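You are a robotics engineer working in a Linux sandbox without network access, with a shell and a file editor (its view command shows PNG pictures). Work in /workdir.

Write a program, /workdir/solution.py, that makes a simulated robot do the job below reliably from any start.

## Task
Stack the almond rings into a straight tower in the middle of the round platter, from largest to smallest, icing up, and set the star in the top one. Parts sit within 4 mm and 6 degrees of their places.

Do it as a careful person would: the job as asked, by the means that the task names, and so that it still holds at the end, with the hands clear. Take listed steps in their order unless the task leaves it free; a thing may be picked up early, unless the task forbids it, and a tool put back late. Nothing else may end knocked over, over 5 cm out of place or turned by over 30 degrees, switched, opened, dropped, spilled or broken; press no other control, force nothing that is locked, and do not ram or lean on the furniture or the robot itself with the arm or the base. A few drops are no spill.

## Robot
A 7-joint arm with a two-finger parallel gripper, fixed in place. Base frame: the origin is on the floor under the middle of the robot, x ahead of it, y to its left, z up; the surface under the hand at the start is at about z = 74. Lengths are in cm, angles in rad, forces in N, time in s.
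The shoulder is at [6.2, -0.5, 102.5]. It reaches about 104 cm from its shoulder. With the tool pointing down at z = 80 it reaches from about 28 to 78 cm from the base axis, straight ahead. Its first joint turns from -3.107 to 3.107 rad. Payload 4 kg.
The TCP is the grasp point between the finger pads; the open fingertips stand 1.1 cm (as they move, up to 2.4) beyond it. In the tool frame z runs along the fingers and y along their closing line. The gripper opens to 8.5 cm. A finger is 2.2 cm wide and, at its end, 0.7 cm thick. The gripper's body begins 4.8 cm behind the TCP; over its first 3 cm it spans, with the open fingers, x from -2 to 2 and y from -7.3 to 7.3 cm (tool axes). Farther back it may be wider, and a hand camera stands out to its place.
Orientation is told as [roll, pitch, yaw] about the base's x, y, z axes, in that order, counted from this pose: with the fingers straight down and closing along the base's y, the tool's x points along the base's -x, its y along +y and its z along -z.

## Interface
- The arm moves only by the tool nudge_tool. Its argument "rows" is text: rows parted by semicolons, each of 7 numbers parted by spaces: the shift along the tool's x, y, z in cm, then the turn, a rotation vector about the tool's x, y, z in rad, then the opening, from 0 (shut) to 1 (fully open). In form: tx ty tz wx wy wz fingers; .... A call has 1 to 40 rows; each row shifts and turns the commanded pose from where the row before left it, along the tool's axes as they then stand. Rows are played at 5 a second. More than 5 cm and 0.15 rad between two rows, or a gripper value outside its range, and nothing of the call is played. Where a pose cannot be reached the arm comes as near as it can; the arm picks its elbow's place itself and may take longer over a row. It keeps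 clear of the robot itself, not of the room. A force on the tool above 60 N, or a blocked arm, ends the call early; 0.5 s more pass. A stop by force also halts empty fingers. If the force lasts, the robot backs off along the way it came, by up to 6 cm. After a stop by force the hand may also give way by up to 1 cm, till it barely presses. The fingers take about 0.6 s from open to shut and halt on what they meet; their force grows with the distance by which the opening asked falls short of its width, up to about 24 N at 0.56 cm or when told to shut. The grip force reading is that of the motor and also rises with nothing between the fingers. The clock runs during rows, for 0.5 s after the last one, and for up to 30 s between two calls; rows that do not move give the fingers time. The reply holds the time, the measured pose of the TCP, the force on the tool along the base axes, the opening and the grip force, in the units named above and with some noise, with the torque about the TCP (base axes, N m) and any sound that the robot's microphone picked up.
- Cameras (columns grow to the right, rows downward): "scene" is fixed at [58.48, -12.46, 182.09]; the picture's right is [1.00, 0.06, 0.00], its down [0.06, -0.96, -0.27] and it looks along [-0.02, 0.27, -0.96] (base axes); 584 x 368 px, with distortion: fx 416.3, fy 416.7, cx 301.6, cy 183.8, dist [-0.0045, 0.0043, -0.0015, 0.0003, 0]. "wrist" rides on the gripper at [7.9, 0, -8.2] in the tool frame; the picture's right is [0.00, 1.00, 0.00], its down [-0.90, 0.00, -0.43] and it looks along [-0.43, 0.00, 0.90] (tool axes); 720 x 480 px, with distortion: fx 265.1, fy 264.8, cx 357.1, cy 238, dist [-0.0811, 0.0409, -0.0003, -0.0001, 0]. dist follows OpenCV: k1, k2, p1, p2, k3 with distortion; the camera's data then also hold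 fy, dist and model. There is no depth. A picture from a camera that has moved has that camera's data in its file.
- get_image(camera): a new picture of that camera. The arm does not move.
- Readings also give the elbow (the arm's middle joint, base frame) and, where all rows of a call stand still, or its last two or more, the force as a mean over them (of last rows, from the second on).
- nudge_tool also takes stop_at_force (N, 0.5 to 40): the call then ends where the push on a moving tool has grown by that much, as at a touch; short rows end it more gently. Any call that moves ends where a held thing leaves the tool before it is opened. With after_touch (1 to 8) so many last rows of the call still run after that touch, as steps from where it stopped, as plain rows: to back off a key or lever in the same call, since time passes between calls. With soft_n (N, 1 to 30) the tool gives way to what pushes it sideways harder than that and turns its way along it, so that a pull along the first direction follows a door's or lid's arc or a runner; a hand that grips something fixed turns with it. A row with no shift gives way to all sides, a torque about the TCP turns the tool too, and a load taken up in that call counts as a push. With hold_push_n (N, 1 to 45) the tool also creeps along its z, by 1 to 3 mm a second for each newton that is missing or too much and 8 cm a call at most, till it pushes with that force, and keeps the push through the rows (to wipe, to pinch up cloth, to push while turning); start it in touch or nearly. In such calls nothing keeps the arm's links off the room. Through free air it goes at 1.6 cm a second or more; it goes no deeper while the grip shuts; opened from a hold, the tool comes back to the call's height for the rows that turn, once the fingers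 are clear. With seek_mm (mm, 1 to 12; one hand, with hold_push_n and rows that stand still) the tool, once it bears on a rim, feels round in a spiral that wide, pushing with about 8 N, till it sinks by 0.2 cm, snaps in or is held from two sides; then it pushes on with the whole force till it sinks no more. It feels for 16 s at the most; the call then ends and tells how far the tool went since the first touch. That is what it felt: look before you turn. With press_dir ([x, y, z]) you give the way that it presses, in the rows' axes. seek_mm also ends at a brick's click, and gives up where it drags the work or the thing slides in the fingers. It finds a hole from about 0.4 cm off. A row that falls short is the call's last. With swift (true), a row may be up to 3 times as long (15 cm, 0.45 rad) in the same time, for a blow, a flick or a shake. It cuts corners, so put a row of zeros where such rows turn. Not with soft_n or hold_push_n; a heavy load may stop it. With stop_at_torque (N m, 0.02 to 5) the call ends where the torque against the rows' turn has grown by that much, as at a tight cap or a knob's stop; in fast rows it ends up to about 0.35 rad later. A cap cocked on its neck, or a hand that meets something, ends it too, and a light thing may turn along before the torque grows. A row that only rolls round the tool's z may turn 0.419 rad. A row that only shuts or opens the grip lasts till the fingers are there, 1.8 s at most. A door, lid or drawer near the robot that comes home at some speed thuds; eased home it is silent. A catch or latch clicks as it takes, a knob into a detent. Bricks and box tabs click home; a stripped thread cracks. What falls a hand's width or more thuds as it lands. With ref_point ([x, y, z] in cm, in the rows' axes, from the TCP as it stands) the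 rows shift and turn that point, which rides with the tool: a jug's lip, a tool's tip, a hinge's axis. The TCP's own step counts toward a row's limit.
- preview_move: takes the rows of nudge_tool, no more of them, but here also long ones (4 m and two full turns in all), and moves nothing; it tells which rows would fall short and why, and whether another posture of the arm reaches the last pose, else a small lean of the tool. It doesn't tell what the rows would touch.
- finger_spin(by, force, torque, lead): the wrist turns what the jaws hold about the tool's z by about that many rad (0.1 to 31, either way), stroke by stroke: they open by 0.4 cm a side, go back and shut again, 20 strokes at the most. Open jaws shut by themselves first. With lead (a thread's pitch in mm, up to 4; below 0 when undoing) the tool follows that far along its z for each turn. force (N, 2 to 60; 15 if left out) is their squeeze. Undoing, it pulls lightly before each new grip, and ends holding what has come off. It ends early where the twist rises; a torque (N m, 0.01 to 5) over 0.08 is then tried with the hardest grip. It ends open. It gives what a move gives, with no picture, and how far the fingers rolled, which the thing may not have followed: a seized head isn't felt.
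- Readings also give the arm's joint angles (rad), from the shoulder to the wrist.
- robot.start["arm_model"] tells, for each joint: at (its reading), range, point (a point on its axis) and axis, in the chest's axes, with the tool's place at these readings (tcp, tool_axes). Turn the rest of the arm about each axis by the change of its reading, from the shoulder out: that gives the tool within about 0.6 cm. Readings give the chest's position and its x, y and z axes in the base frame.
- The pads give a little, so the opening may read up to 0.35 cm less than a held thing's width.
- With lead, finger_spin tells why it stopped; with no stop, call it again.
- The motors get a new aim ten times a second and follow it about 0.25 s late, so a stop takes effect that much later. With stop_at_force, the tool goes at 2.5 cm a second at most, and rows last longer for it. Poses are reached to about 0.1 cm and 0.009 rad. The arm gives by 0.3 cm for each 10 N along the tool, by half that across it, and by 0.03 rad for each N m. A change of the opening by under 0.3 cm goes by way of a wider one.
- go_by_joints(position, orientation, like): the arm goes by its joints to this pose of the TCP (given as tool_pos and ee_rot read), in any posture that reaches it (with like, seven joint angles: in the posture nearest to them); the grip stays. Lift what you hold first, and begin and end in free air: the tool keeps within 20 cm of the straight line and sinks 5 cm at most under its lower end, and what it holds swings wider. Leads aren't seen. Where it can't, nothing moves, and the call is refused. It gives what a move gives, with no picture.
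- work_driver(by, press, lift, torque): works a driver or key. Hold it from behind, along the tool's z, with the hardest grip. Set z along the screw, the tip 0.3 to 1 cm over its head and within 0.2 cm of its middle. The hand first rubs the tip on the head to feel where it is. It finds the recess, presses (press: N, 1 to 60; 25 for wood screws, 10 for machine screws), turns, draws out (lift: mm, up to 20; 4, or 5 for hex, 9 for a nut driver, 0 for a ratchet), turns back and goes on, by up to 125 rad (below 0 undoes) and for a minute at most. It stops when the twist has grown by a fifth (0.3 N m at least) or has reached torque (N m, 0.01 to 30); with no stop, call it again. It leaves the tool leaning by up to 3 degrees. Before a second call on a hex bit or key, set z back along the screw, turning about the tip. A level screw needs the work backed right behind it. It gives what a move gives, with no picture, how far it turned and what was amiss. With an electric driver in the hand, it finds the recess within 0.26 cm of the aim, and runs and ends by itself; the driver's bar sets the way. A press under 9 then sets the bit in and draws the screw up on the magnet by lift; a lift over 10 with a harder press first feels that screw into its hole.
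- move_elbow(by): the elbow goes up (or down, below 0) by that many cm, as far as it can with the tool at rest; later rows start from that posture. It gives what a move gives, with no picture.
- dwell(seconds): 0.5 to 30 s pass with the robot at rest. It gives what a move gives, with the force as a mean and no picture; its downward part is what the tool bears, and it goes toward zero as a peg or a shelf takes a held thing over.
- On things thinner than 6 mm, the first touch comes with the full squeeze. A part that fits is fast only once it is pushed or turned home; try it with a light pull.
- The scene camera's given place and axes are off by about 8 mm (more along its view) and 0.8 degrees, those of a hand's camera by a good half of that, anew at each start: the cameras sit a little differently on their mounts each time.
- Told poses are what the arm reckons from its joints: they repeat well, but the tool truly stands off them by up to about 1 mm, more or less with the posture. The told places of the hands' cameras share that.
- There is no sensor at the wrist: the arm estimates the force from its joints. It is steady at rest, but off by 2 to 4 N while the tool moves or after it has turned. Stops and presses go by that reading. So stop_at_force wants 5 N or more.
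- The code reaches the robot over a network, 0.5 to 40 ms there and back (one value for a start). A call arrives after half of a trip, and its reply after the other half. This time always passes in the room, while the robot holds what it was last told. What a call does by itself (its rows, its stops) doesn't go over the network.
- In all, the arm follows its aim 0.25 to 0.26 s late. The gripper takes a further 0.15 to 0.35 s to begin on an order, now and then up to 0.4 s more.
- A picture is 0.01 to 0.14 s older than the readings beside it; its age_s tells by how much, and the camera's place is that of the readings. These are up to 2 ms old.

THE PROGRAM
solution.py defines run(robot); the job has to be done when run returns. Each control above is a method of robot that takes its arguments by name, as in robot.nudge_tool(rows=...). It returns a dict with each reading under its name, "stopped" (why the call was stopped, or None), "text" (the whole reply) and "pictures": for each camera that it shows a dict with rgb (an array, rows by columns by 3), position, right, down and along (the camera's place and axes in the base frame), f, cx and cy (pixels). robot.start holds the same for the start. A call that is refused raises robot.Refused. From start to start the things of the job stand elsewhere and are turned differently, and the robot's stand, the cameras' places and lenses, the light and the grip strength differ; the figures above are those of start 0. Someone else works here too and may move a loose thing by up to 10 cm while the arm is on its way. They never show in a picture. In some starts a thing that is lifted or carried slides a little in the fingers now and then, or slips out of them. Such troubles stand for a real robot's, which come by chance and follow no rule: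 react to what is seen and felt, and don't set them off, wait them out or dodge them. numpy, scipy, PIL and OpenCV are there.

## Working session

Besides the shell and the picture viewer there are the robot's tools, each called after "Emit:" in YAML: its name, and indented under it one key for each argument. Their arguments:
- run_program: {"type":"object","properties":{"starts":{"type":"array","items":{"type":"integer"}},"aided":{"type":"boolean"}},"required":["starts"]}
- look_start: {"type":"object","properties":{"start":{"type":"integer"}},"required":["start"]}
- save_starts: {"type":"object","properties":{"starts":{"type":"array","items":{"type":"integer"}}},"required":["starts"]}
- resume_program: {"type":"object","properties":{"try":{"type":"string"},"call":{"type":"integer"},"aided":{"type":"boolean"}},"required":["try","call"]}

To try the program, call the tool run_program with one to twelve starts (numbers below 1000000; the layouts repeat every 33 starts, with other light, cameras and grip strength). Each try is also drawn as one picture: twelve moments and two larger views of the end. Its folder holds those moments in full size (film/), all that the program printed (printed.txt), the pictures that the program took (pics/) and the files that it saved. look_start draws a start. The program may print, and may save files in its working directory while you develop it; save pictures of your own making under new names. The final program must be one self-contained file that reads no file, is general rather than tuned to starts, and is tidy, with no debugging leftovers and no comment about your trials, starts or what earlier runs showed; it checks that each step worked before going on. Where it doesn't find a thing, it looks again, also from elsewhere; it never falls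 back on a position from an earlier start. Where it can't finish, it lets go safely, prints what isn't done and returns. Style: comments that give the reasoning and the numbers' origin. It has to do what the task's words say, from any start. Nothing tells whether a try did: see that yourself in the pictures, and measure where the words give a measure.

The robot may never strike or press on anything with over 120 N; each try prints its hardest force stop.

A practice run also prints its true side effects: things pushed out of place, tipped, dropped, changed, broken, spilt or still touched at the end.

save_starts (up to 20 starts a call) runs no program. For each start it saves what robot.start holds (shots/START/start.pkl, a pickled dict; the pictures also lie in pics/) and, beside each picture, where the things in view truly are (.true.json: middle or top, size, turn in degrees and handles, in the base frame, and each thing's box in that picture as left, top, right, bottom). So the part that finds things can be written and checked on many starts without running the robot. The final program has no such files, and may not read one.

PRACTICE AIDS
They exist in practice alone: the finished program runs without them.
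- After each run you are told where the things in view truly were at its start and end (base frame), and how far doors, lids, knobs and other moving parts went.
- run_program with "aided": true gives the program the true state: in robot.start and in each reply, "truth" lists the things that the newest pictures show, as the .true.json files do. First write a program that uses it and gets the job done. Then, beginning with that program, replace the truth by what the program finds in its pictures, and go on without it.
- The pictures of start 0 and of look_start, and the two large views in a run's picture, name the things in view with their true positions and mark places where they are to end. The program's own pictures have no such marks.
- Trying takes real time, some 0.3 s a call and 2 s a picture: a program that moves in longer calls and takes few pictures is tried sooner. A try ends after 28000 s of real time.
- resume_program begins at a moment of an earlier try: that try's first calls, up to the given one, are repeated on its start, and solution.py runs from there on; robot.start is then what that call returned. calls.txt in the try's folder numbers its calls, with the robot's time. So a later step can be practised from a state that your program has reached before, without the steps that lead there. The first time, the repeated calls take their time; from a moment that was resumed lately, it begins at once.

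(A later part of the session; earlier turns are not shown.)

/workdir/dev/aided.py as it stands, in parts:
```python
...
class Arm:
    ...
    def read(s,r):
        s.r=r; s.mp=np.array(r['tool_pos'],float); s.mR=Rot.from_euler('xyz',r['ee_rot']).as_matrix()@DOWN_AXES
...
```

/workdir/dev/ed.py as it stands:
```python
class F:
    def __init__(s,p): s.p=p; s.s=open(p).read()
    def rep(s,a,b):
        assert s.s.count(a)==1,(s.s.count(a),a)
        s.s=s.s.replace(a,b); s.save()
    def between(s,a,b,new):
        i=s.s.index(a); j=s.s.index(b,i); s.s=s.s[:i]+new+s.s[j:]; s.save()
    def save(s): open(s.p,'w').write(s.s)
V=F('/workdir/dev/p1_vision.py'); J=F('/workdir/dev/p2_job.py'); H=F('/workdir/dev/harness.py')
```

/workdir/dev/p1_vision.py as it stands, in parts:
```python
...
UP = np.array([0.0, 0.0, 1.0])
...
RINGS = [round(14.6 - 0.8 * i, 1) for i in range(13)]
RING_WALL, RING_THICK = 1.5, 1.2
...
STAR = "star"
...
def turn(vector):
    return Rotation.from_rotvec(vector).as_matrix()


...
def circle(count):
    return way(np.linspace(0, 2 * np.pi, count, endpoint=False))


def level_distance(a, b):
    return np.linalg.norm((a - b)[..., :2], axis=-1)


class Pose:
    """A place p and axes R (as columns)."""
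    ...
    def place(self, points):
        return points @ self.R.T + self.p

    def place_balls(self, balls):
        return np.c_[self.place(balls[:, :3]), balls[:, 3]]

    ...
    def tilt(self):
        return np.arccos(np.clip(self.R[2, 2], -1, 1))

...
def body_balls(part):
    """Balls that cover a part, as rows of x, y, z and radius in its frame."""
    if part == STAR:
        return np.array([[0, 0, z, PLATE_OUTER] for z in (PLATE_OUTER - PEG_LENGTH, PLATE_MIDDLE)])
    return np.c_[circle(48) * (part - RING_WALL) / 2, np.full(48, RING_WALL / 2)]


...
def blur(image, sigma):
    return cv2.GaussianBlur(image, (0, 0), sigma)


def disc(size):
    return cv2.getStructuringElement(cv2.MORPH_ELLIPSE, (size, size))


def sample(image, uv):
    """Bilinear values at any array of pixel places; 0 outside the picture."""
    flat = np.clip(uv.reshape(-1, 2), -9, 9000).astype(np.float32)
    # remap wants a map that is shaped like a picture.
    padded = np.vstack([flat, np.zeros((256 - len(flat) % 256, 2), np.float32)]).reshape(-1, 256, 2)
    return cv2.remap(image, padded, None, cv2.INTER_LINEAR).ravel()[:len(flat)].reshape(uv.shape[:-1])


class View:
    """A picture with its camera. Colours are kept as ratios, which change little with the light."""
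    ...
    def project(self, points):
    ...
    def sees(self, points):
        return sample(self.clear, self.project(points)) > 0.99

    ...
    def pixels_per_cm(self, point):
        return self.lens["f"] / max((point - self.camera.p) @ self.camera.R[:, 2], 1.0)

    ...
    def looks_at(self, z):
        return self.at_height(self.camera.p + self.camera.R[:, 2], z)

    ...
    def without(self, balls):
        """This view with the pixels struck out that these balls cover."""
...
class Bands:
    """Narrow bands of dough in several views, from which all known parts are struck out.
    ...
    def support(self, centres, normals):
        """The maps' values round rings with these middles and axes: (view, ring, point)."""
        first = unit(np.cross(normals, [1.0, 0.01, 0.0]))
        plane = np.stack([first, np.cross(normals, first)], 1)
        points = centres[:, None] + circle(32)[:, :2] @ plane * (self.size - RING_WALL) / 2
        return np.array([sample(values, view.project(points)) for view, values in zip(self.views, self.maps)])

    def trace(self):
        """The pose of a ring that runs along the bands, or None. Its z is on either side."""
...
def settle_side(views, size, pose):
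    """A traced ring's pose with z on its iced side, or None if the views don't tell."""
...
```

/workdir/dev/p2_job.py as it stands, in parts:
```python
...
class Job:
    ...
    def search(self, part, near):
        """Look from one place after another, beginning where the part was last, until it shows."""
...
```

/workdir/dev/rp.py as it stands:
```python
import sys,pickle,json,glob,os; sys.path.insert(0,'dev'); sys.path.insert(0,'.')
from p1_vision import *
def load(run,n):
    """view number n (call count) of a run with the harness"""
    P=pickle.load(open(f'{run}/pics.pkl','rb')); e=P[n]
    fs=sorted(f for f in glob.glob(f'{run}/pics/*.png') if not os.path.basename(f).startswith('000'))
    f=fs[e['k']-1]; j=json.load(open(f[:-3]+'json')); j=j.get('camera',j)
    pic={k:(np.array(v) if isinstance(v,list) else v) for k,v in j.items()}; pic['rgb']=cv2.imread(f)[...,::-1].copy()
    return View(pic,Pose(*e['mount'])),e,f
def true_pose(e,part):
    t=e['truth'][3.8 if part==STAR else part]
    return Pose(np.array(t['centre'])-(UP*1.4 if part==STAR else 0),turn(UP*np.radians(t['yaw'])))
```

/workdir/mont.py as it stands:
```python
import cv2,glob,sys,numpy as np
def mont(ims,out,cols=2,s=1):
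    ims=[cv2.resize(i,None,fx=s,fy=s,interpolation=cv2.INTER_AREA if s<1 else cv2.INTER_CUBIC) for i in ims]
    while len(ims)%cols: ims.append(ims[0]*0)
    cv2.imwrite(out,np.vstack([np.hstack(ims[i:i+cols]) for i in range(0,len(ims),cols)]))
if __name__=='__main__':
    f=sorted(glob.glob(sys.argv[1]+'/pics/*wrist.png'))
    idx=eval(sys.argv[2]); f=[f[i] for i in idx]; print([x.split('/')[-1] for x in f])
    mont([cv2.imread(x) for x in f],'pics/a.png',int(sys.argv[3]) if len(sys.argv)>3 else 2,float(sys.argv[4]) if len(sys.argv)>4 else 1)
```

View /workdir/pics/a.png

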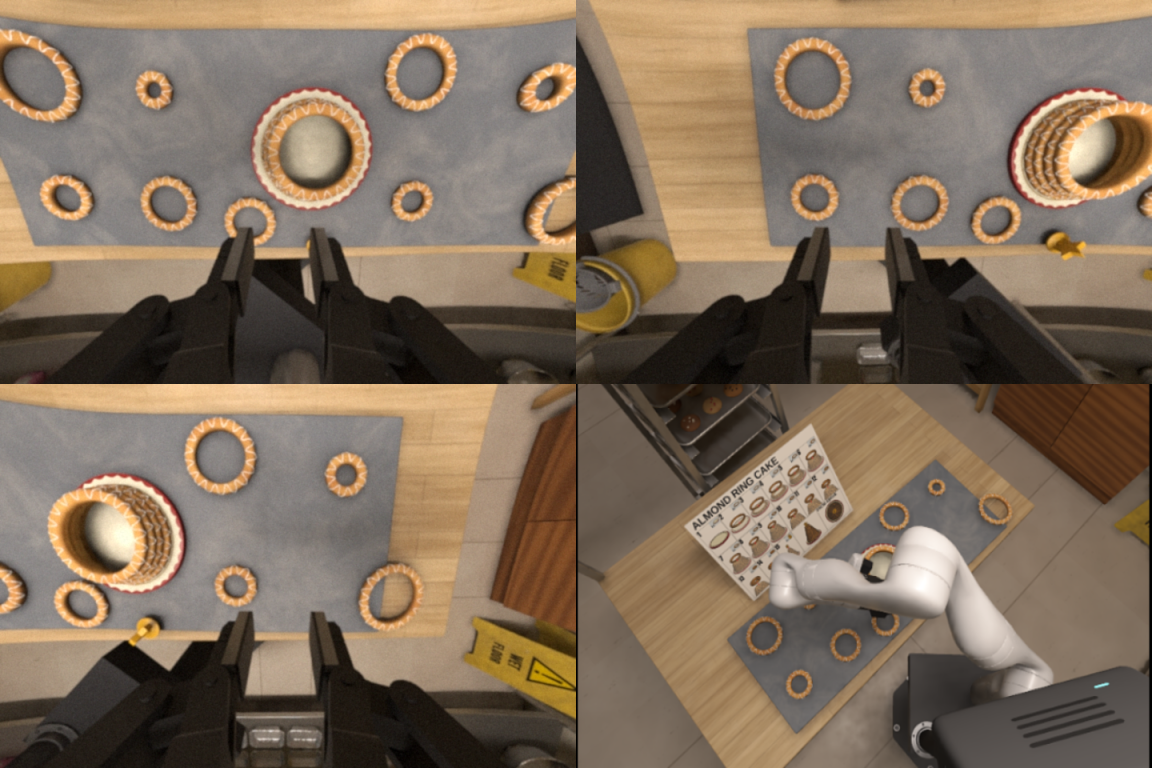

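```bash
cd /workdir && K='measure_ring\|plan_grip\|>advance\|pick ->\|find_ring_at.*-> P\|settle.*-> P\|STOP\|stayed.*False\|DROP\|set_down ->\|>search'; f=runs/016_start1/log.txt; N=$(grep -n 'DROP 6.6' $f | cut -d: -f1); tail -n +$N $f | grep "$K" | sed 's/ e \[.*J / J /' | cut -c1-150 | head -32; echo ==== 61;  f=runs/016_start61/log.txt; N=$(grep -n 'DROP 5.0' $f | cut -d: -f1); tail -n +$N $f | grep "$K\|plan_lay" | sed 's/ e \[.*J / J /' | cut -c1-170 | head -24
```

```text
DROP 6.6 k 7 11 at r1 z17 -> r2.3 z88.8 tilt 0
>advance  6.60
 >search  6.60 [43.6, 41.47, 75.0]
  settle_side (V271 V274 V276) 6.60 P(45.44 28.88 75.60 t0.0) -> P(45.44 28.88 75.60 t180.0) ERR [-0.06, 0.18, 0.0] truetilt 180 0.2s
 plan_grip  6.60 -> P(45.72 28.78 77.24 t142.8) lean 0.65 twist -0.99 up 2.49 0.3s
  plan_grip  6.60 -> P(45.72 28.78 77.24 t142.8) lean 0.65 twist -0.99 up 2.49 0.4s
 pick -> False  0.4s
>advance  6.60
 plan_grip  6.60 -> P(45.72 28.78 77.24 t142.8) lean 0.65 twist -0.99 up 2.49 0.3s
 measure_ring V280 6.60 P(45.44 28.88 75.60 t180.0) -> Fit(P(45.28 28.77 75.32 t2.2) m0.12 s1.00) ERR [-0.22, 0.07, -0.28] truetilt 180 0.6s
 >search  6.60 [45.44, 28.88, 75.6]
  settle_side (V287 V290 V292) 6.60 P(45.33 28.94 75.60 t0.0) -> P(45.33 28.94 75.60 t180.0) ERR [-0.17, 0.24, 0.0] truetilt 180 0.1s
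 plan_grip  6.60 -> P(45.59 28.78 77.24 t142.8) lean 0.65 twist -1.19 up 2.49 0.2s
  plan_grip  6.60 -> P(45.59 28.78 77.24 t142.8) lean 0.65 twist -1.19 up 2.49 0.2s
 pick -> False  0.2s
>advance  6.60
 plan_grip  6.60 -> P(45.59 28.78 77.24 t142.8) lean 0.65 twist -1.19 up 2.49 0.3s
 measure_ring V296 6.60 P(45.33 28.94 75.60 t180.0) -> Fit(P(44.85 28.99 75.45 t16.0) m0.14 s1.00) ERR [-0.65, 0.29, -0.15] truetilt 180 0.4s
 >search  6.60 [45.33, 28.94, 75.6]
  settle_side (V304 V307 V309) 6.60 P(44.98 28.80 76.00 t9.1) -> P(44.98 28.80 76.00 t170.9) ERR [-0.52, 0.1, 0.4] truetilt 180 0.2s
 plan_grip  6.60 -> P(45.17 28.58 77.64 t143.0) lean 0.65 twist -2.20 up 2.39 0.2s
  plan_grip  6.60 -> P(45.17 28.58 77.64 t143.0) lean 0.65 twist -2.20 up 2.39 0.2s
 pick -> False  0.2s
>advance  6.60
 plan_grip  6.60 -> P(45.17 28.58 77.64 t143.0) lean 0.65 twist -2.20 up 2.39 0.3s
 measure_ring V313 6.60 P(44.98 28.80 76.00 t170.9) -> Fit(P(45.51 28.72 75.96 t6.2) m0.10 s0.92) ERR [0.01, 0.02, 0.36] truetilt 180 0.6s
 >search  6.60 [44.98, 28.8, 76.0]
  settle_side (V321 V324 V326) 6.60 P(45.44 28.86 75.60 t0.0) -> P(45.44 28.86 75.60 t180.0) ERR [-0.06, 0.16, 0.0] truetilt 180 0.2s
 plan_grip  6.60 -> P(45.71 28.75 77.24 t142.8) lean 0.65 twist -0.99 up 2.49 0.2s
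  plan_grip  6.60 -> P(45.71 28.75 77.24 t142.8) lean 0.65 twist -0.99 up 2.49 0.2s
 pick -> False  0.2s
>advance  6.60
==== 61
DROP 5.0 k 6 10 at r1 z19 -> r10.4 z76.3 tilt 159
>advance  5.00
 >search  5.00 [49.04, -8.52, 74.99]
  settle_side (V413 V415 V417 V419) 5.00 P(50.62 1.97 76.07 t37.6) -> P(50.62 1.97 76.07 t142.4) ERR [0.02, 0.27, -0.23] truetilt 159 0.4s
 plan_grip  5.00 -> P(51.18 2.82 77.78 t151.4) lean 0.50 twist -1.13 up 2.54 0.3s
  plan_grip  5.00 -> P(51.18 2.82 77.78 t151.4) lean 0.50 twist -1.13 up 2.54 0.3s
 pick -> False  0.4s
>advance  5.00
 plan_grip  5.00 -> P(51.18 2.82 77.78 t151.4) lean 0.50 twist -1.13 up 2.54 0.2s
 measure_ring V428 5.00 P(50.62 1.97 76.07 t142.4) -> Fit(P(50.84 0.41 77.40 t9.6) m0.17 s1.00) ERR [0.24, -1.29, 1.1] truetilt 159 0.8s
 >search  5.00 [50.62, 1.97, 76.07]
  settle_side (V442 V444 V446 V448) 5.00 P(26.75 10.76 75.97 t106.5) -> P(26.75 10.76 75.97 t106.5) ERR [-23.85, 9.06, -0.33] truetilt 159 0.1s
 plan_grip  5.00 -> P(25.37 11.30 77.16 t142.3) lean 0.66 twist -0.29 up 2.14 0.1s
  plan_grip  5.00 -> P(25.37 11.30 77.16 t142.3) lean 0.66 twist -0.29 up 2.14 0.1s
 pick -> False  0.2s
>advance  5.00
 plan_grip  5.00 -> P(25.37 11.30 77.16 t142.3) lean 0.66 twist -0.29 up 2.14 0.1s
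 measure_ring V457 5.00 P(26.75 10.76 75.97 t106.5) -> Fit(P(27.39 11.27 75.87 t104.8) m0.18 s1.00) ERR [-23.21, 9.57, -0.43] truetilt 159 0.5s
 >search  5.00 [26.75, 10.76, 75.97]
  settle_side (V481 V483 V485 V487) 5.00 P(26.81 -9.65 76.02 t80.7) -> P(26.81 -9.65 76.02 t99.3) ERR [-23.79, -11.35, -0.28] truetilt 159 0.1s
 plan_grip  5.00 -> None None 0.1s
 >search  5.00 [26.81, -9.65, 76.02]
  settle_side (V501 V503 V505 V507) 5.00 P(50.65 1.96 76.05 t36.8) -> P(50.65 1.96 76.05 t143.2) ERR [0.05, 0.26, -0.25] truetilt 159 0.4s
 plan_grip  5.00 -> P(51.38 2.64 77.76 t142.4) lean 0.66 twist -0.92 up 2.34 0.3s
```

```bash
cd /workdir && f=runs/016_start1/log.txt; N=$(grep -n 'DROP 6.6' $f | cut -d: -f1); tail -n +$N $f | grep -v 'star\|find_rings' | head -26 | sed 's/ G t / G /' | cut -c1-140; echo ==== 61; f=runs/016_start61/log.txt; N=$(grep -n 'DROP 5.0' $f | cut -d: -f1); tail -n +$N $f | grep -A9 -m1 '>pick' | cut -c1-140; python3 - <<'E'
import sys; sys.path.insert(0,'dev')
from rp import *
from mont import mont
ims=[cv2.imread(load(r,n)[2]) for r,n in (('runs/016_start1',274),('runs/016_start1',280),('runs/016_start61',415),('runs/016_start61',428))]
mont(ims,'pics/a.png',2,.8)
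E
```

```text
DROP 6.6 k 7 11 at r1 z17 -> r2.3 z88.8 tilt 0
  #264 rows 1  t 515.4 [43.6, 41.49, 93.24] e [0.0, -0.01, 0.02] w 8.09 J [1.4, 0.9, 1.1, 1.3, 2.4, -1.4, -2.7]  
  #265 rows 5  t 516.9 [43.6, 41.47, 99.28] e [0.0, -0.03, 0.05] w 8.09 J [1.3, 0.8, 1.2, 1.2, 2.4, -1.6, -2.8]  
 deliver -> False  0.1s
advance -> None  1.5s
>advance  6.60
 >search  6.60 [43.6, 41.47, 75.0]
  #266 rows 6  t 518.7 [43.65, 41.46, 89.34] e [0.18, -0.03, 0.77] w 8.32 J [1.5, 0.8, 1.1, 1.6, 2.2, -1.1, -2.5]  
  find_ring_at_tower V267 6.60 [43.67, 41.54, 76.2] -> None  7.8s
  trace  -> P(42.69 30.20 77.78 t58.8) ERR [-1.51, -8.5, -11.12] truetilt 45 0.5s
  #268 rows 21  t 531.8 [43.25, 34.87, 90.34] e [-0.07, 5.31, 2.86] w 8.09 J [1.4, 1.5, 2.1, 1.6, 1.7, -2.0, -3.1]  
ELBOW [1.4, 1.5, 2.1, 1.6, 1.7, -2.0, -3.1] time: 532.6
tool_pos: [43.26, 34.87, 90.35]
ee_rot: [0.0, 0.084, 3.005]
contact_force: [1.5, -0.7, 0.5]
wrist_torque: [0.08, 0.18, 0.09]
gripper_width: 8.09
grasp_force: 0.1
joint angles: [1.405, 1.49
  #270 rows 12  t 535.6 [43.34, 30.81, 87.5] e [0.03, -0.04, 0.02] w 8.09 J [1.4, 1.2, 1.7, 1.7, 1.9, -1.7, -2.2]  
ELBOW [1.0, 0.6, 0.4, 1.6, 2.9, -0.9, -2.9] time: 539.0
tool_pos: [43.39, 30.85, 87.5]
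ee_rot: [0.0, 0.005, -2.45]
contact_force: [-0.6, -0.5, 0.7]
wrist_torque: [0.05, -0.02, 0.09]
gripper_width: 8.09
==== 61
 >pick  5.00
  plan_grip  5.00 -> P(51.18 2.82 77.78 t151.4) lean 0.50 twist -1.13 up 2.54 0.3s
  #420 rows 34  t 831.6 [52.34, 3.01, 83.78] e [-0.01, -0.07, -0.0] w 6.36 J [0.6, 1.2, 1.2, 1.2, -0.7, 1.8, -0.6]  
  #421 rows 11 G t 834.4 [52.34, 3.1, 80.01] e [-0.01, 0.02, 0.03] w 6.36 J [0.6, 1.2, 1.1, 1.2, -0.8, 1.7, -0.6]  
  #422 rows 8 G t 836.6 [51.55, 2.89, 78.25] e [0.37, 0.07, 0.47] w 6.55 J [0.6, 1.2, 1.1, 1.3, -0.8, 1.6, -0.6]  
  #423 rows 1  t 837.3 [51.54, 2.89, 78.25] e [-0.01, 0.0, 0.0] w 6.55 J [0.6, 1.2, 1.1, 1.3, -0.8, 1.6, -0.6]  
  #424 rows 3  t 838.4 [52.39, 3.03, 80.02] e [-0.29, -0.12, -0.44] w 6.36 J [0.6, 1.2, 1.1, 1.2, -0.8, 1.7, -0.6]  
  #425 rows 5  t 840.0 [52.37, 3.04, 86.04] e [-0.02, 0.01, 0.02] w 6.36 J [0.6, 1.2, 1.2, 1.2, -0.7, 1.8, -0.6]  
 pick -> False  0.4s
advance -> None  9.5s
```

View /workdir/pics/a.png

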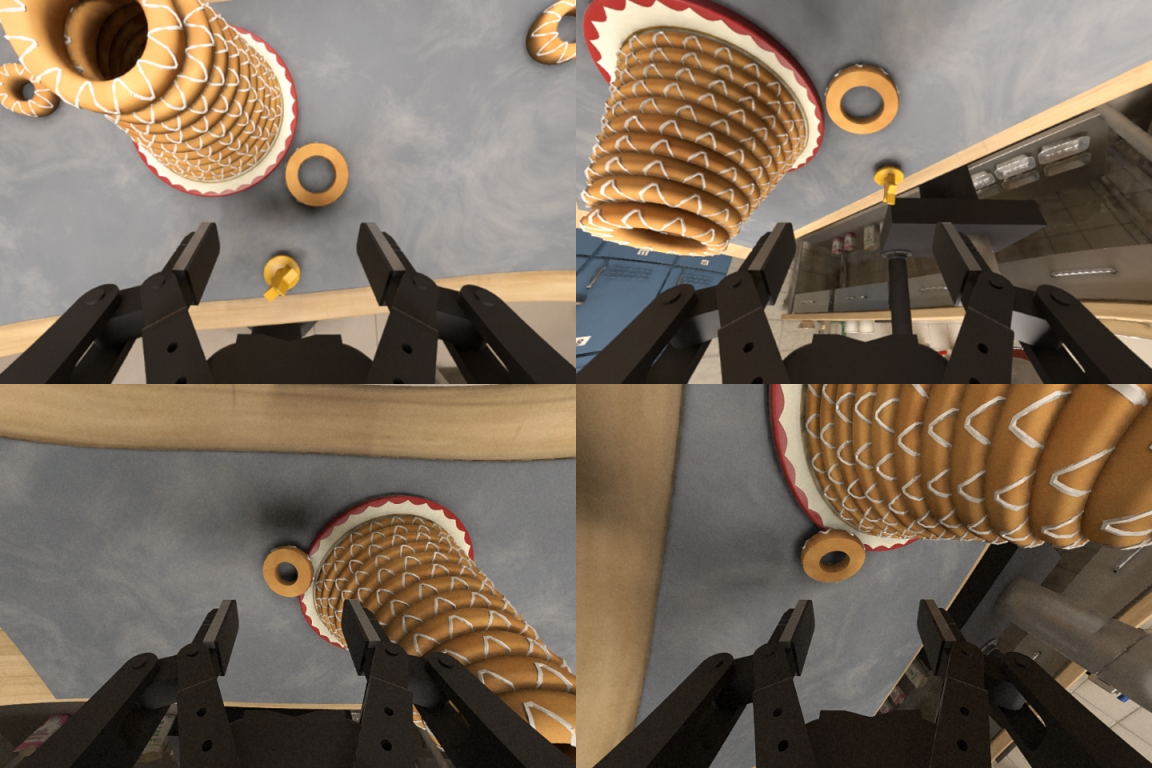

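```bash
cd /workdir && python3 - <<'E'
import re,glob,numpy as np
for f in sorted(glob.glob('runs/016_*/log.txt')):
    L=[l for l in open(f) if re.match(r' *#\d',l)]
    J=np.array([eval(re.search(r' J (\[[^\]]*\])',l).group(1)) for l in L])
    bad=np.where((J[:,5]<0)|(abs(J[:,4])>2)|(abs(J[:,6])>2.6))[0]
    print(f[5:17],len(L),'odd',len(bad),'short',sum(np.linalg.norm(eval(re.search(r' e (\[[^\]]*\])',l).group(1)))>.5 and 'STOP' not in l for l in L))
    if len(bad):
        for l in L[max(bad[0]-2,0):bad[0]+2]: print('   ',re.sub(r' t \S+','',l.strip())[:120])
E
f=runs/016_start1/log.txt; N=$(grep -n 'DROP 6.6' $f | cut -d: -f1); tail -n +$N $f | grep -A7 -m1 '>pick' | cut -c1-140
```

```text
016_start1/l 243 odd 96 short 28
    #216 rows 5  [43.46, 41.31, 87.0] e [-0.07, 0.0, -0.02] w 2.97 J [0.6, 0.9, -0.6, 1.2, 0.4, 1.3, -0.5]
    #218 rows 12  [37.52, 38.68, 86.0] e [-0.02, -0.02, 0.03] w 2.97 J [1.5, 0.5, 0.5, 2.1, 1.2, 0.2, -1.9]
    #220 rows 14  [40.23, 35.79, 85.99] e [0.04, -0.03, 0.02] w 2.97 J [0.8, 0.5, 0.2, 2.2, 1.4, -0.4, -1.0]
    #222 rows 12  [41.43, 42.39, 88.45] e [-0.02, 0.01, -0.04] w 2.97 J [1.0, 0.7, 0.4, 1.6, 2.5, -1.0, -1.5]
016_start27/ 331 odd 0 short 0
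016_start35/ 229 odd 0 short 0
016_start40/ 289 odd 0 short 0
016_start53/ 258 odd 0 short 0
016_start61/ 546 odd 3 short 4
    #210 rows 19  [39.66, -6.3, 88.58] e [0.01, 0.02, 0.03] w 3.0 J [1.4, 0.7, 1.3, 2.5, 0.2, 0.2, -0.1]
    #211 rows 12 G [39.6, -6.33, 84.33] e [-0.05, -0.01, -0.01] w 3.0 J [1.3, 0.9, 1.1, 2.5, 0.2, 0.0, -0.2]
    #212 rows 8 G [40.57, -7.81, 82.57] e [0.01, 0.0, 0.02] w 3.0 J [1.1, 0.9, 1.1, 2.5, 0.2, -0.1, -0.2]
    #213 rows 1  [40.55, -7.82, 82.57] e [-0.01, -0.01, 0.01] w 1.41 J [1.1, 0.9, 1.1, 2.5, 0.2, -0.1, -0.2]
 >pick  6.60
  plan_grip  6.60 -> P(45.72 28.78 77.24 t142.8) lean 0.65 twist -0.99 up 2.49 0.4s
  #277 rows 33  t 558.1 [46.26, 28.56, 89.5] e [-0.87, 0.32, 6.26] w 8.09 J [0.9, 1.2, 1.2, 1.0, 2.1, -2.1, -3.1]  
 pick -> False  0.4s
advance -> None  16.7s
>advance  6.60
 plan_grip  6.60 -> P(45.72 28.78 77.24 t142.8) lean 0.65 twist -0.99 up 2.49 0.3s
ELBOW [0.9, 1.2, 1.2, 1.0, 2.1, -2.1, -3.1] time: 559.3
```

```bash
cd /workdir && cat > dev/t20.py <<'E'
import sys; sys.path.insert(0,'dev')
from rp import *
for run in sorted(glob.glob('runs/016_*')+glob.glob('runs/015_*')+glob.glob('runs/014_*')):
    P=pickle.load(open(run+'/pics.pkl','rb')); ks=sorted(P)[6:14]; R=[];W=[];B=[]
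    for n in ks:
        v,e,f=load(run,n); T=e['truth']; b=[t for k,t in T.items() if k>60][0]
        bp=Pose(b['centre'],turn(UP*np.radians(b['yaw']))); sx,sy=b['size'][:2]
        o=cv2.morphologyEx(v.orange,cv2.MORPH_CLOSE,disc(7))
        for sgn in (1,-1):
            q=bp.place(np.c_[np.linspace(-sx/2,sx/2,100),np.full(100,sgn*(sy/2+1.2)),np.full(100,-.5)]); q=q[v.sees(q)]; W+=list(sample(o,v.project(q)))
        for d in RINGS:
            if d in T:
                q=np.array(T[d]['centre'])+UP*.5+circle(40)*(d-1.5)/2; q=q[v.sees(q)]; R+=list(sample(o,v.project(q)))
    print(run[5:],'ring',np.percentile(R,[10,25,50,90]).round(2),'wood',np.percentile(W,[25,50,75,90]).round(2))
E
python3 dev/t20.py; python3 - <<'E'
import sys; sys.path.insert(0,'/workdir/dev')
from rp import *
out=[]
for d in sorted(glob.glob('/workdir/shots/*/')):
    s=pickle.load(open(d+'start.pkl','rb')); v=View(s['pictures']['wrist'],Pose()); o=cv2.morphologyEx(v.orange,cv2.MORPH_CLOSE,disc(7))
    tj=glob.glob(d+'**/*wrist*.true.json',recursive=True)
    T=json.load(open(tj[0])); T=T if isinstance(T,list) else list(T.values())[-1]
    R=[]
    for t in T:
        if 'almond' in t.get('name',t.get('what','')):
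            q=np.array(t['centre'])+UP*.5+circle(40)*(t['size'][0]-1.5)/2; q=q[v.sees(q)]; R+=list(sample(o,v.project(q)))
    if len(R)>60: out.append(round(float(np.percentile(R,75)),2))
print(sorted(out))
E
```

```text
014_start3 ring [0.35 0.38 0.4  0.44] wood [0.26 0.27 0.27 0.28]
014_start37 ring [0.22 0.26 0.3  0.39] wood [0.18 0.22 0.24 0.25]
014_start8 ring [0.25 0.28 0.3  0.35] wood [0.17 0.18 0.19 0.2 ]
015_start3 ring [0.33 0.36 0.39 0.43] wood [0.25 0.26 0.27 0.28]
015_start37 ring [0.22 0.25 0.3  0.37] wood [0.18 0.21 0.23 0.24]
015_start8 ring [0.25 0.28 0.3  0.35] wood [0.17 0.18 0.19 0.2 ]
016_start1 ring [0.24 0.27 0.32 0.4 ] wood [0.19 0.22 0.23 0.24]
016_start27 ring [0.08 0.26 0.35 0.4 ] wood [0.23 0.24 0.24 0.25]
016_start35 ring [0.16 0.3  0.34 0.41] wood [0.04 0.24 0.26 0.27]
016_start40 ring [0.31 0.34 0.37 0.42] wood [0.17 0.23 0.25 0.26]
016_start53 ring [0.33 0.36 0.38 0.43] wood [0.15 0.25 0.26 0.28]
016_start61 ring [0.33 0.35 0.38 0.42] wood [0.23 0.24 0.25 0.27]
[0.25, 0.26, 0.27, 0.29, 0.3, 0.31, 0.31, 0.31, 0.32, 0.32, 0.33, 0.33, 0.33, 0.34, 0.34, 0.34, 0.34, 0.35, 0.35, 0.35, 0.36, 0.36, 0.37, 0.37, 0.38, 0.38, 0.38, 0.39, 0.39, 0.4, 0.41, 0.42, 0.42]
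```

```bash
cd /workdir && cat > dev/t21.py <<'E'
import sys; sys.path.insert(0,'dev')
from rp import *
for run in sorted(glob.glob('runs/016_*')+glob.glob('runs/015_*')+glob.glob('runs/014_*')):
    P=pickle.load(open(run+'/pics.pkl','rb')); ks=[n for n in sorted(P) if any(t['tilt']>175 for t in P[n]['truth'].values())][1:9]; R=[];W=[];O=[]
    for n in ks:
        v,e,f=load(run,n); T=e['truth']; b=[t for k,t in T.items() if k>60][0]
        bp=Pose(b['centre'],turn(UP*np.radians(b['yaw']))); sx,sy=b['size'][:2]
        g=lambda q:list(np.c_[sample(v.orange,v.project(q[v.sees(q)])),sample(v.redness,v.project(q[v.sees(q)]))])
        for sgn in (1,-1): W+=g(bp.place(np.c_[np.linspace(-sx/2,sx/2,100),np.full(100,sgn*(sy/2+1.2)),np.full(100,-.5)]))
        for d in RINGS:
            if d in T:
                q=np.array(T[d]['centre'])+UP*.5+circle(40)*(d-1.5)/2
                (R if T[d]['tilt']>175 else O).extend(g(q))
    if R: print(run[5:],'bare',np.percentile(R,[20,50],axis=0).T.round(2).tolist(),'iced',np.percentile(O,[50,85],axis=0).T.round(2).tolist(),'wood',np.percentile(W,[50,90],axis=0).T.round(2).tolist())
E
python3 dev/t21.py
```

```text
014_start3 bare [[0.43, 0.44], [0.16, 0.17]] iced [[0.37, 0.43], [0.14, 0.17]] wood [[0.26, 0.28], [0.1, 0.11]]
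014_start37 bare [[0.34, 0.4], [0.07, 0.13]] iced [[0.26, 0.37], [0.05, 0.12]] wood [[0.2, 0.25], [0.06, 0.09]]
015_start37 bare [[0.35, 0.41], [0.08, 0.14]] iced [[0.26, 0.37], [0.05, 0.13]] wood [[0.21, 0.25], [0.06, 0.09]]
015_start8 bare [[0.35, 0.36], [0.11, 0.12]] iced [[0.25, 0.34], [0.09, 0.12]] wood [[0.16, 0.18], [0.05, 0.06]]
016_start1 bare [[0.39, 0.41], [0.14, 0.15]] iced [[0.38, 0.47], [0.15, 0.2]] wood [[0.22, 0.42], [0.09, 0.16]]
016_start27 bare [[0.41, 0.41], [0.15, 0.16]] iced [[0.42, 0.48], [0.17, 0.2]] wood [[0.23, 0.25], [0.09, 0.1]]
016_start40 bare [[0.4, 0.41], [0.14, 0.15]] iced [[0.37, 0.46], [0.14, 0.18]] wood [[0.23, 0.24], [0.08, 0.09]]
```

```bash
cd /workdir && python3 - <<'E'
import sys; sys.path.insert(0,'dev')
from ed import *
V.between('''    def __init__(self, views, size, z):
        self.views''','''    def support(self''','''    def __init__(self, views, size, z, cast):
        self.views, self.size, self.z = views, size, z
        self.maps = []
        for view in views:
            scale = view.pixels_per_cm(view.looks_at(z))
            orange = np.maximum(cv2.morphologyEx(view.orange, cv2.MORPH_CLOSE, disc(7)) - cast, 0) * view.clear
            band = cv2.morphologyEx(orange, cv2.MORPH_TOPHAT, disc(int(2.5 * RING_WALL * scale) | 1))
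            # Dough is more orange than the board by 0.4, and wood, such as the strip in front of the
            # board, by 0.24. The map runs from -0.5 on bare ground to 0.5 along a band's middle, and is
            # 0 where nothing can be told.
            dough = np.minimum(band / 0.15, 1) * np.clip((orange - 0.26) / 0.06, 0, 1)
            self.maps.append(blur((dough - 0.5) * view.clear, 0.3 * scale))

''')
E
cat > dev/t22.py <<'E'
import sys,re; sys.path.insert(0,'dev')
from rp import *
from collections import Counter
C=Counter()
for run in sorted(glob.glob('runs/016_*')+glob.glob('runs/015_start37')+glob.glob('runs/014_*')):
    P=pickle.load(open(run+'/pics.pkl','rb')); v,e,f=load(run,sorted(P)[3]); pc=np.array(e['truth'][18.0]['centre'])
    q=pc-UP*.6+circle(60)*10.5; cast=float(np.median(sample(v.orange,v.project(q[v.sees(q)]))))
    out=[]
    for m in list(re.finditer(r'settle_side \(([^)]*)\) (\S+) .*-> (\S+)',open(run+'/log.txt').read()))[:9]:
        ns=[int(x[1:]) for x in m.group(1).split()]; size=float(m.group(2)); vs=[]
        for n in ns: v,e,f=load(run,n); vs.append(v)
        T=e['truth']; ob=[Pose(t['centre']).place_balls(body_balls(d)) for d,t in T.items() if d in RINGS and d!=size and t['tilt']<20]
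        ob.append(Pose(np.array(T[3.8]['centre'])-UP*1.4).place_balls(body_balls(STAR))); pc=np.array(T[18.0]['centre']); ob.append(np.c_[pc+circle(48)*8.4,np.full(48,.6)])
        vs=[v.without(np.vstack(ob)) for v in vs]; c=np.array(T[size]['centre']); near=level_distance(vs[1].looks_at(75.6),c)<8
        p=Bands(vs,size,75.6,cast).trace(); p=p and settle_side(vs,size,p); one=Bands(vs[1:2],size,75.6,cast).trace()
        out.append('%s%s/%d:%s,%s'%('' if near else 'far',size,T[size]['tilt'],'-' if p is None else '%.1f t%.0f'%(np.linalg.norm(p.p-c),np.degrees(p.tilt())),'-' if one is None else '%.0f'%np.linalg.norm(one.p-c)))
    print(run[5:],'cast %.2f'%cast,' | '.join(out),flush=True)
E
python3 dev/t22.py
```

```text
014_start3 cast 0.04 8.2/180:0.1 t180,0
014_start37 cast 0.03 8.2/180:0.0 t180,0 | 8.2/180:0.2 t180,32 | 13.8/171:0.1 t171,0
014_start8 cast -0.05 
015_start37 cast 0.03 8.2/180:0.0 t180,0 | 8.2/180:0.1 t180,0 | 13.8/170:0.2 t169,0 | 13.8/170:-,0 | 5.8/180:0.1 t180,1 | far11.4/173:0.2 t173,1 | far7.4/168:0.3 t171,3 | 7.4/90:0.2 t89,1
016_start1 cast 0.02 far9.8/0:-,9 | far9.8/0:-,- | far8.2/10:0.2 t11,12 | 6.6/180:0.2 t180,0 | far6.6/180:0.2 t180,1 | far6.6/180:-,29 | 6.6/180:0.2 t180,0 | far6.6/180:0.1 t180,- | far6.6/180:0.8 t172,29
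016_start27 cast 0.02 9.8/60:-,1 | far9.8/60:-,2 | 9.8/60:-,4 | far9.8/60:-,46 | far9.8/60:-,4 | far9.8/60:-,6 | far5.0/180:0.1 t180,22
016_start35 cast 0.04 far11.4/9:-,55 | far11.4/9:-,21 | far11.4/9:-,20 | far11.4/9:-,20 | far11.4/9:-,20 | far11.4/9:-,22 | far11.4/9:-,71 | far11.4/9:-,20 | far11.4/9:-,20
016_start40 cast 0.02 12.2/27:0.1 t27,1 | far8.2/180:0.4 t180,0
016_start53 cast 0.04 
016_start61 cast 0.02 far8.2/59:-,3 | 6.6/67:-,3 | far6.6/67:-,3 | far6.6/67:-,24 | 5.0/159:0.2 t145,1 | 5.0/159:0.3 t146,1 | far5.0/159:-,2 | far5.0/159:-,11 | far5.0/159:-,11
```

```bash
cd /workdir && cat > dev/t23.py <<'E'
import sys,re; sys.path.insert(0,'dev')
from rp import *
from mont import mont
ims=[]
for run,n,size,cast in (('runs/016_start35',151,11.4,.04),('runs/016_start61',483,5.0,.02),('runs/014_start37',75,8.2,.03)):
    v,e,f=load(run,n); T=e['truth']; ob=[Pose(t['centre']).place_balls(body_balls(d)) for d,t in T.items() if d in RINGS and d!=size and t['tilt']<20]
    ob.append(Pose(np.array(T[3.8]['centre'])-UP*1.4).place_balls(body_balls(STAR))); pc=np.array(T[18.0]['centre']); ob.append(np.c_[pc+circle(48)*8.4,np.full(48,.6)])
    b=Bands([v.without(np.vstack(ob))],size,75.6,cast); p=b.trace(); im=cv2.imread(f); m=cv2.cvtColor(((b.maps[0]+.5)*255).clip(0,255).astype(np.uint8),cv2.COLOR_GRAY2BGR)
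    if p:
        s=b.support(p.p[None],p.R[None,:,2]); print(p.p.round(1),np.degrees(p.tilt()).round(),np.mean(s>.1),np.mean(s<-.1))
        for u in v.project(p.place(circle(60)*(size-1.5)/2)): cv2.circle(m,(int(u[0]),int(u[1])),2,(0,0,255),-1)
    ims+=[im,m]
mont(ims,'pics/a.png',2,.6)
E
python3 dev/t23.py
```

```text
[41.2 -2.8 80.2] 70.0 0.53125 0.0
[49.1 -5.5 75.7] 50.0 0.78125 0.0
[24.5 21.2 77.7] 87.0 0.96875 0.0
```

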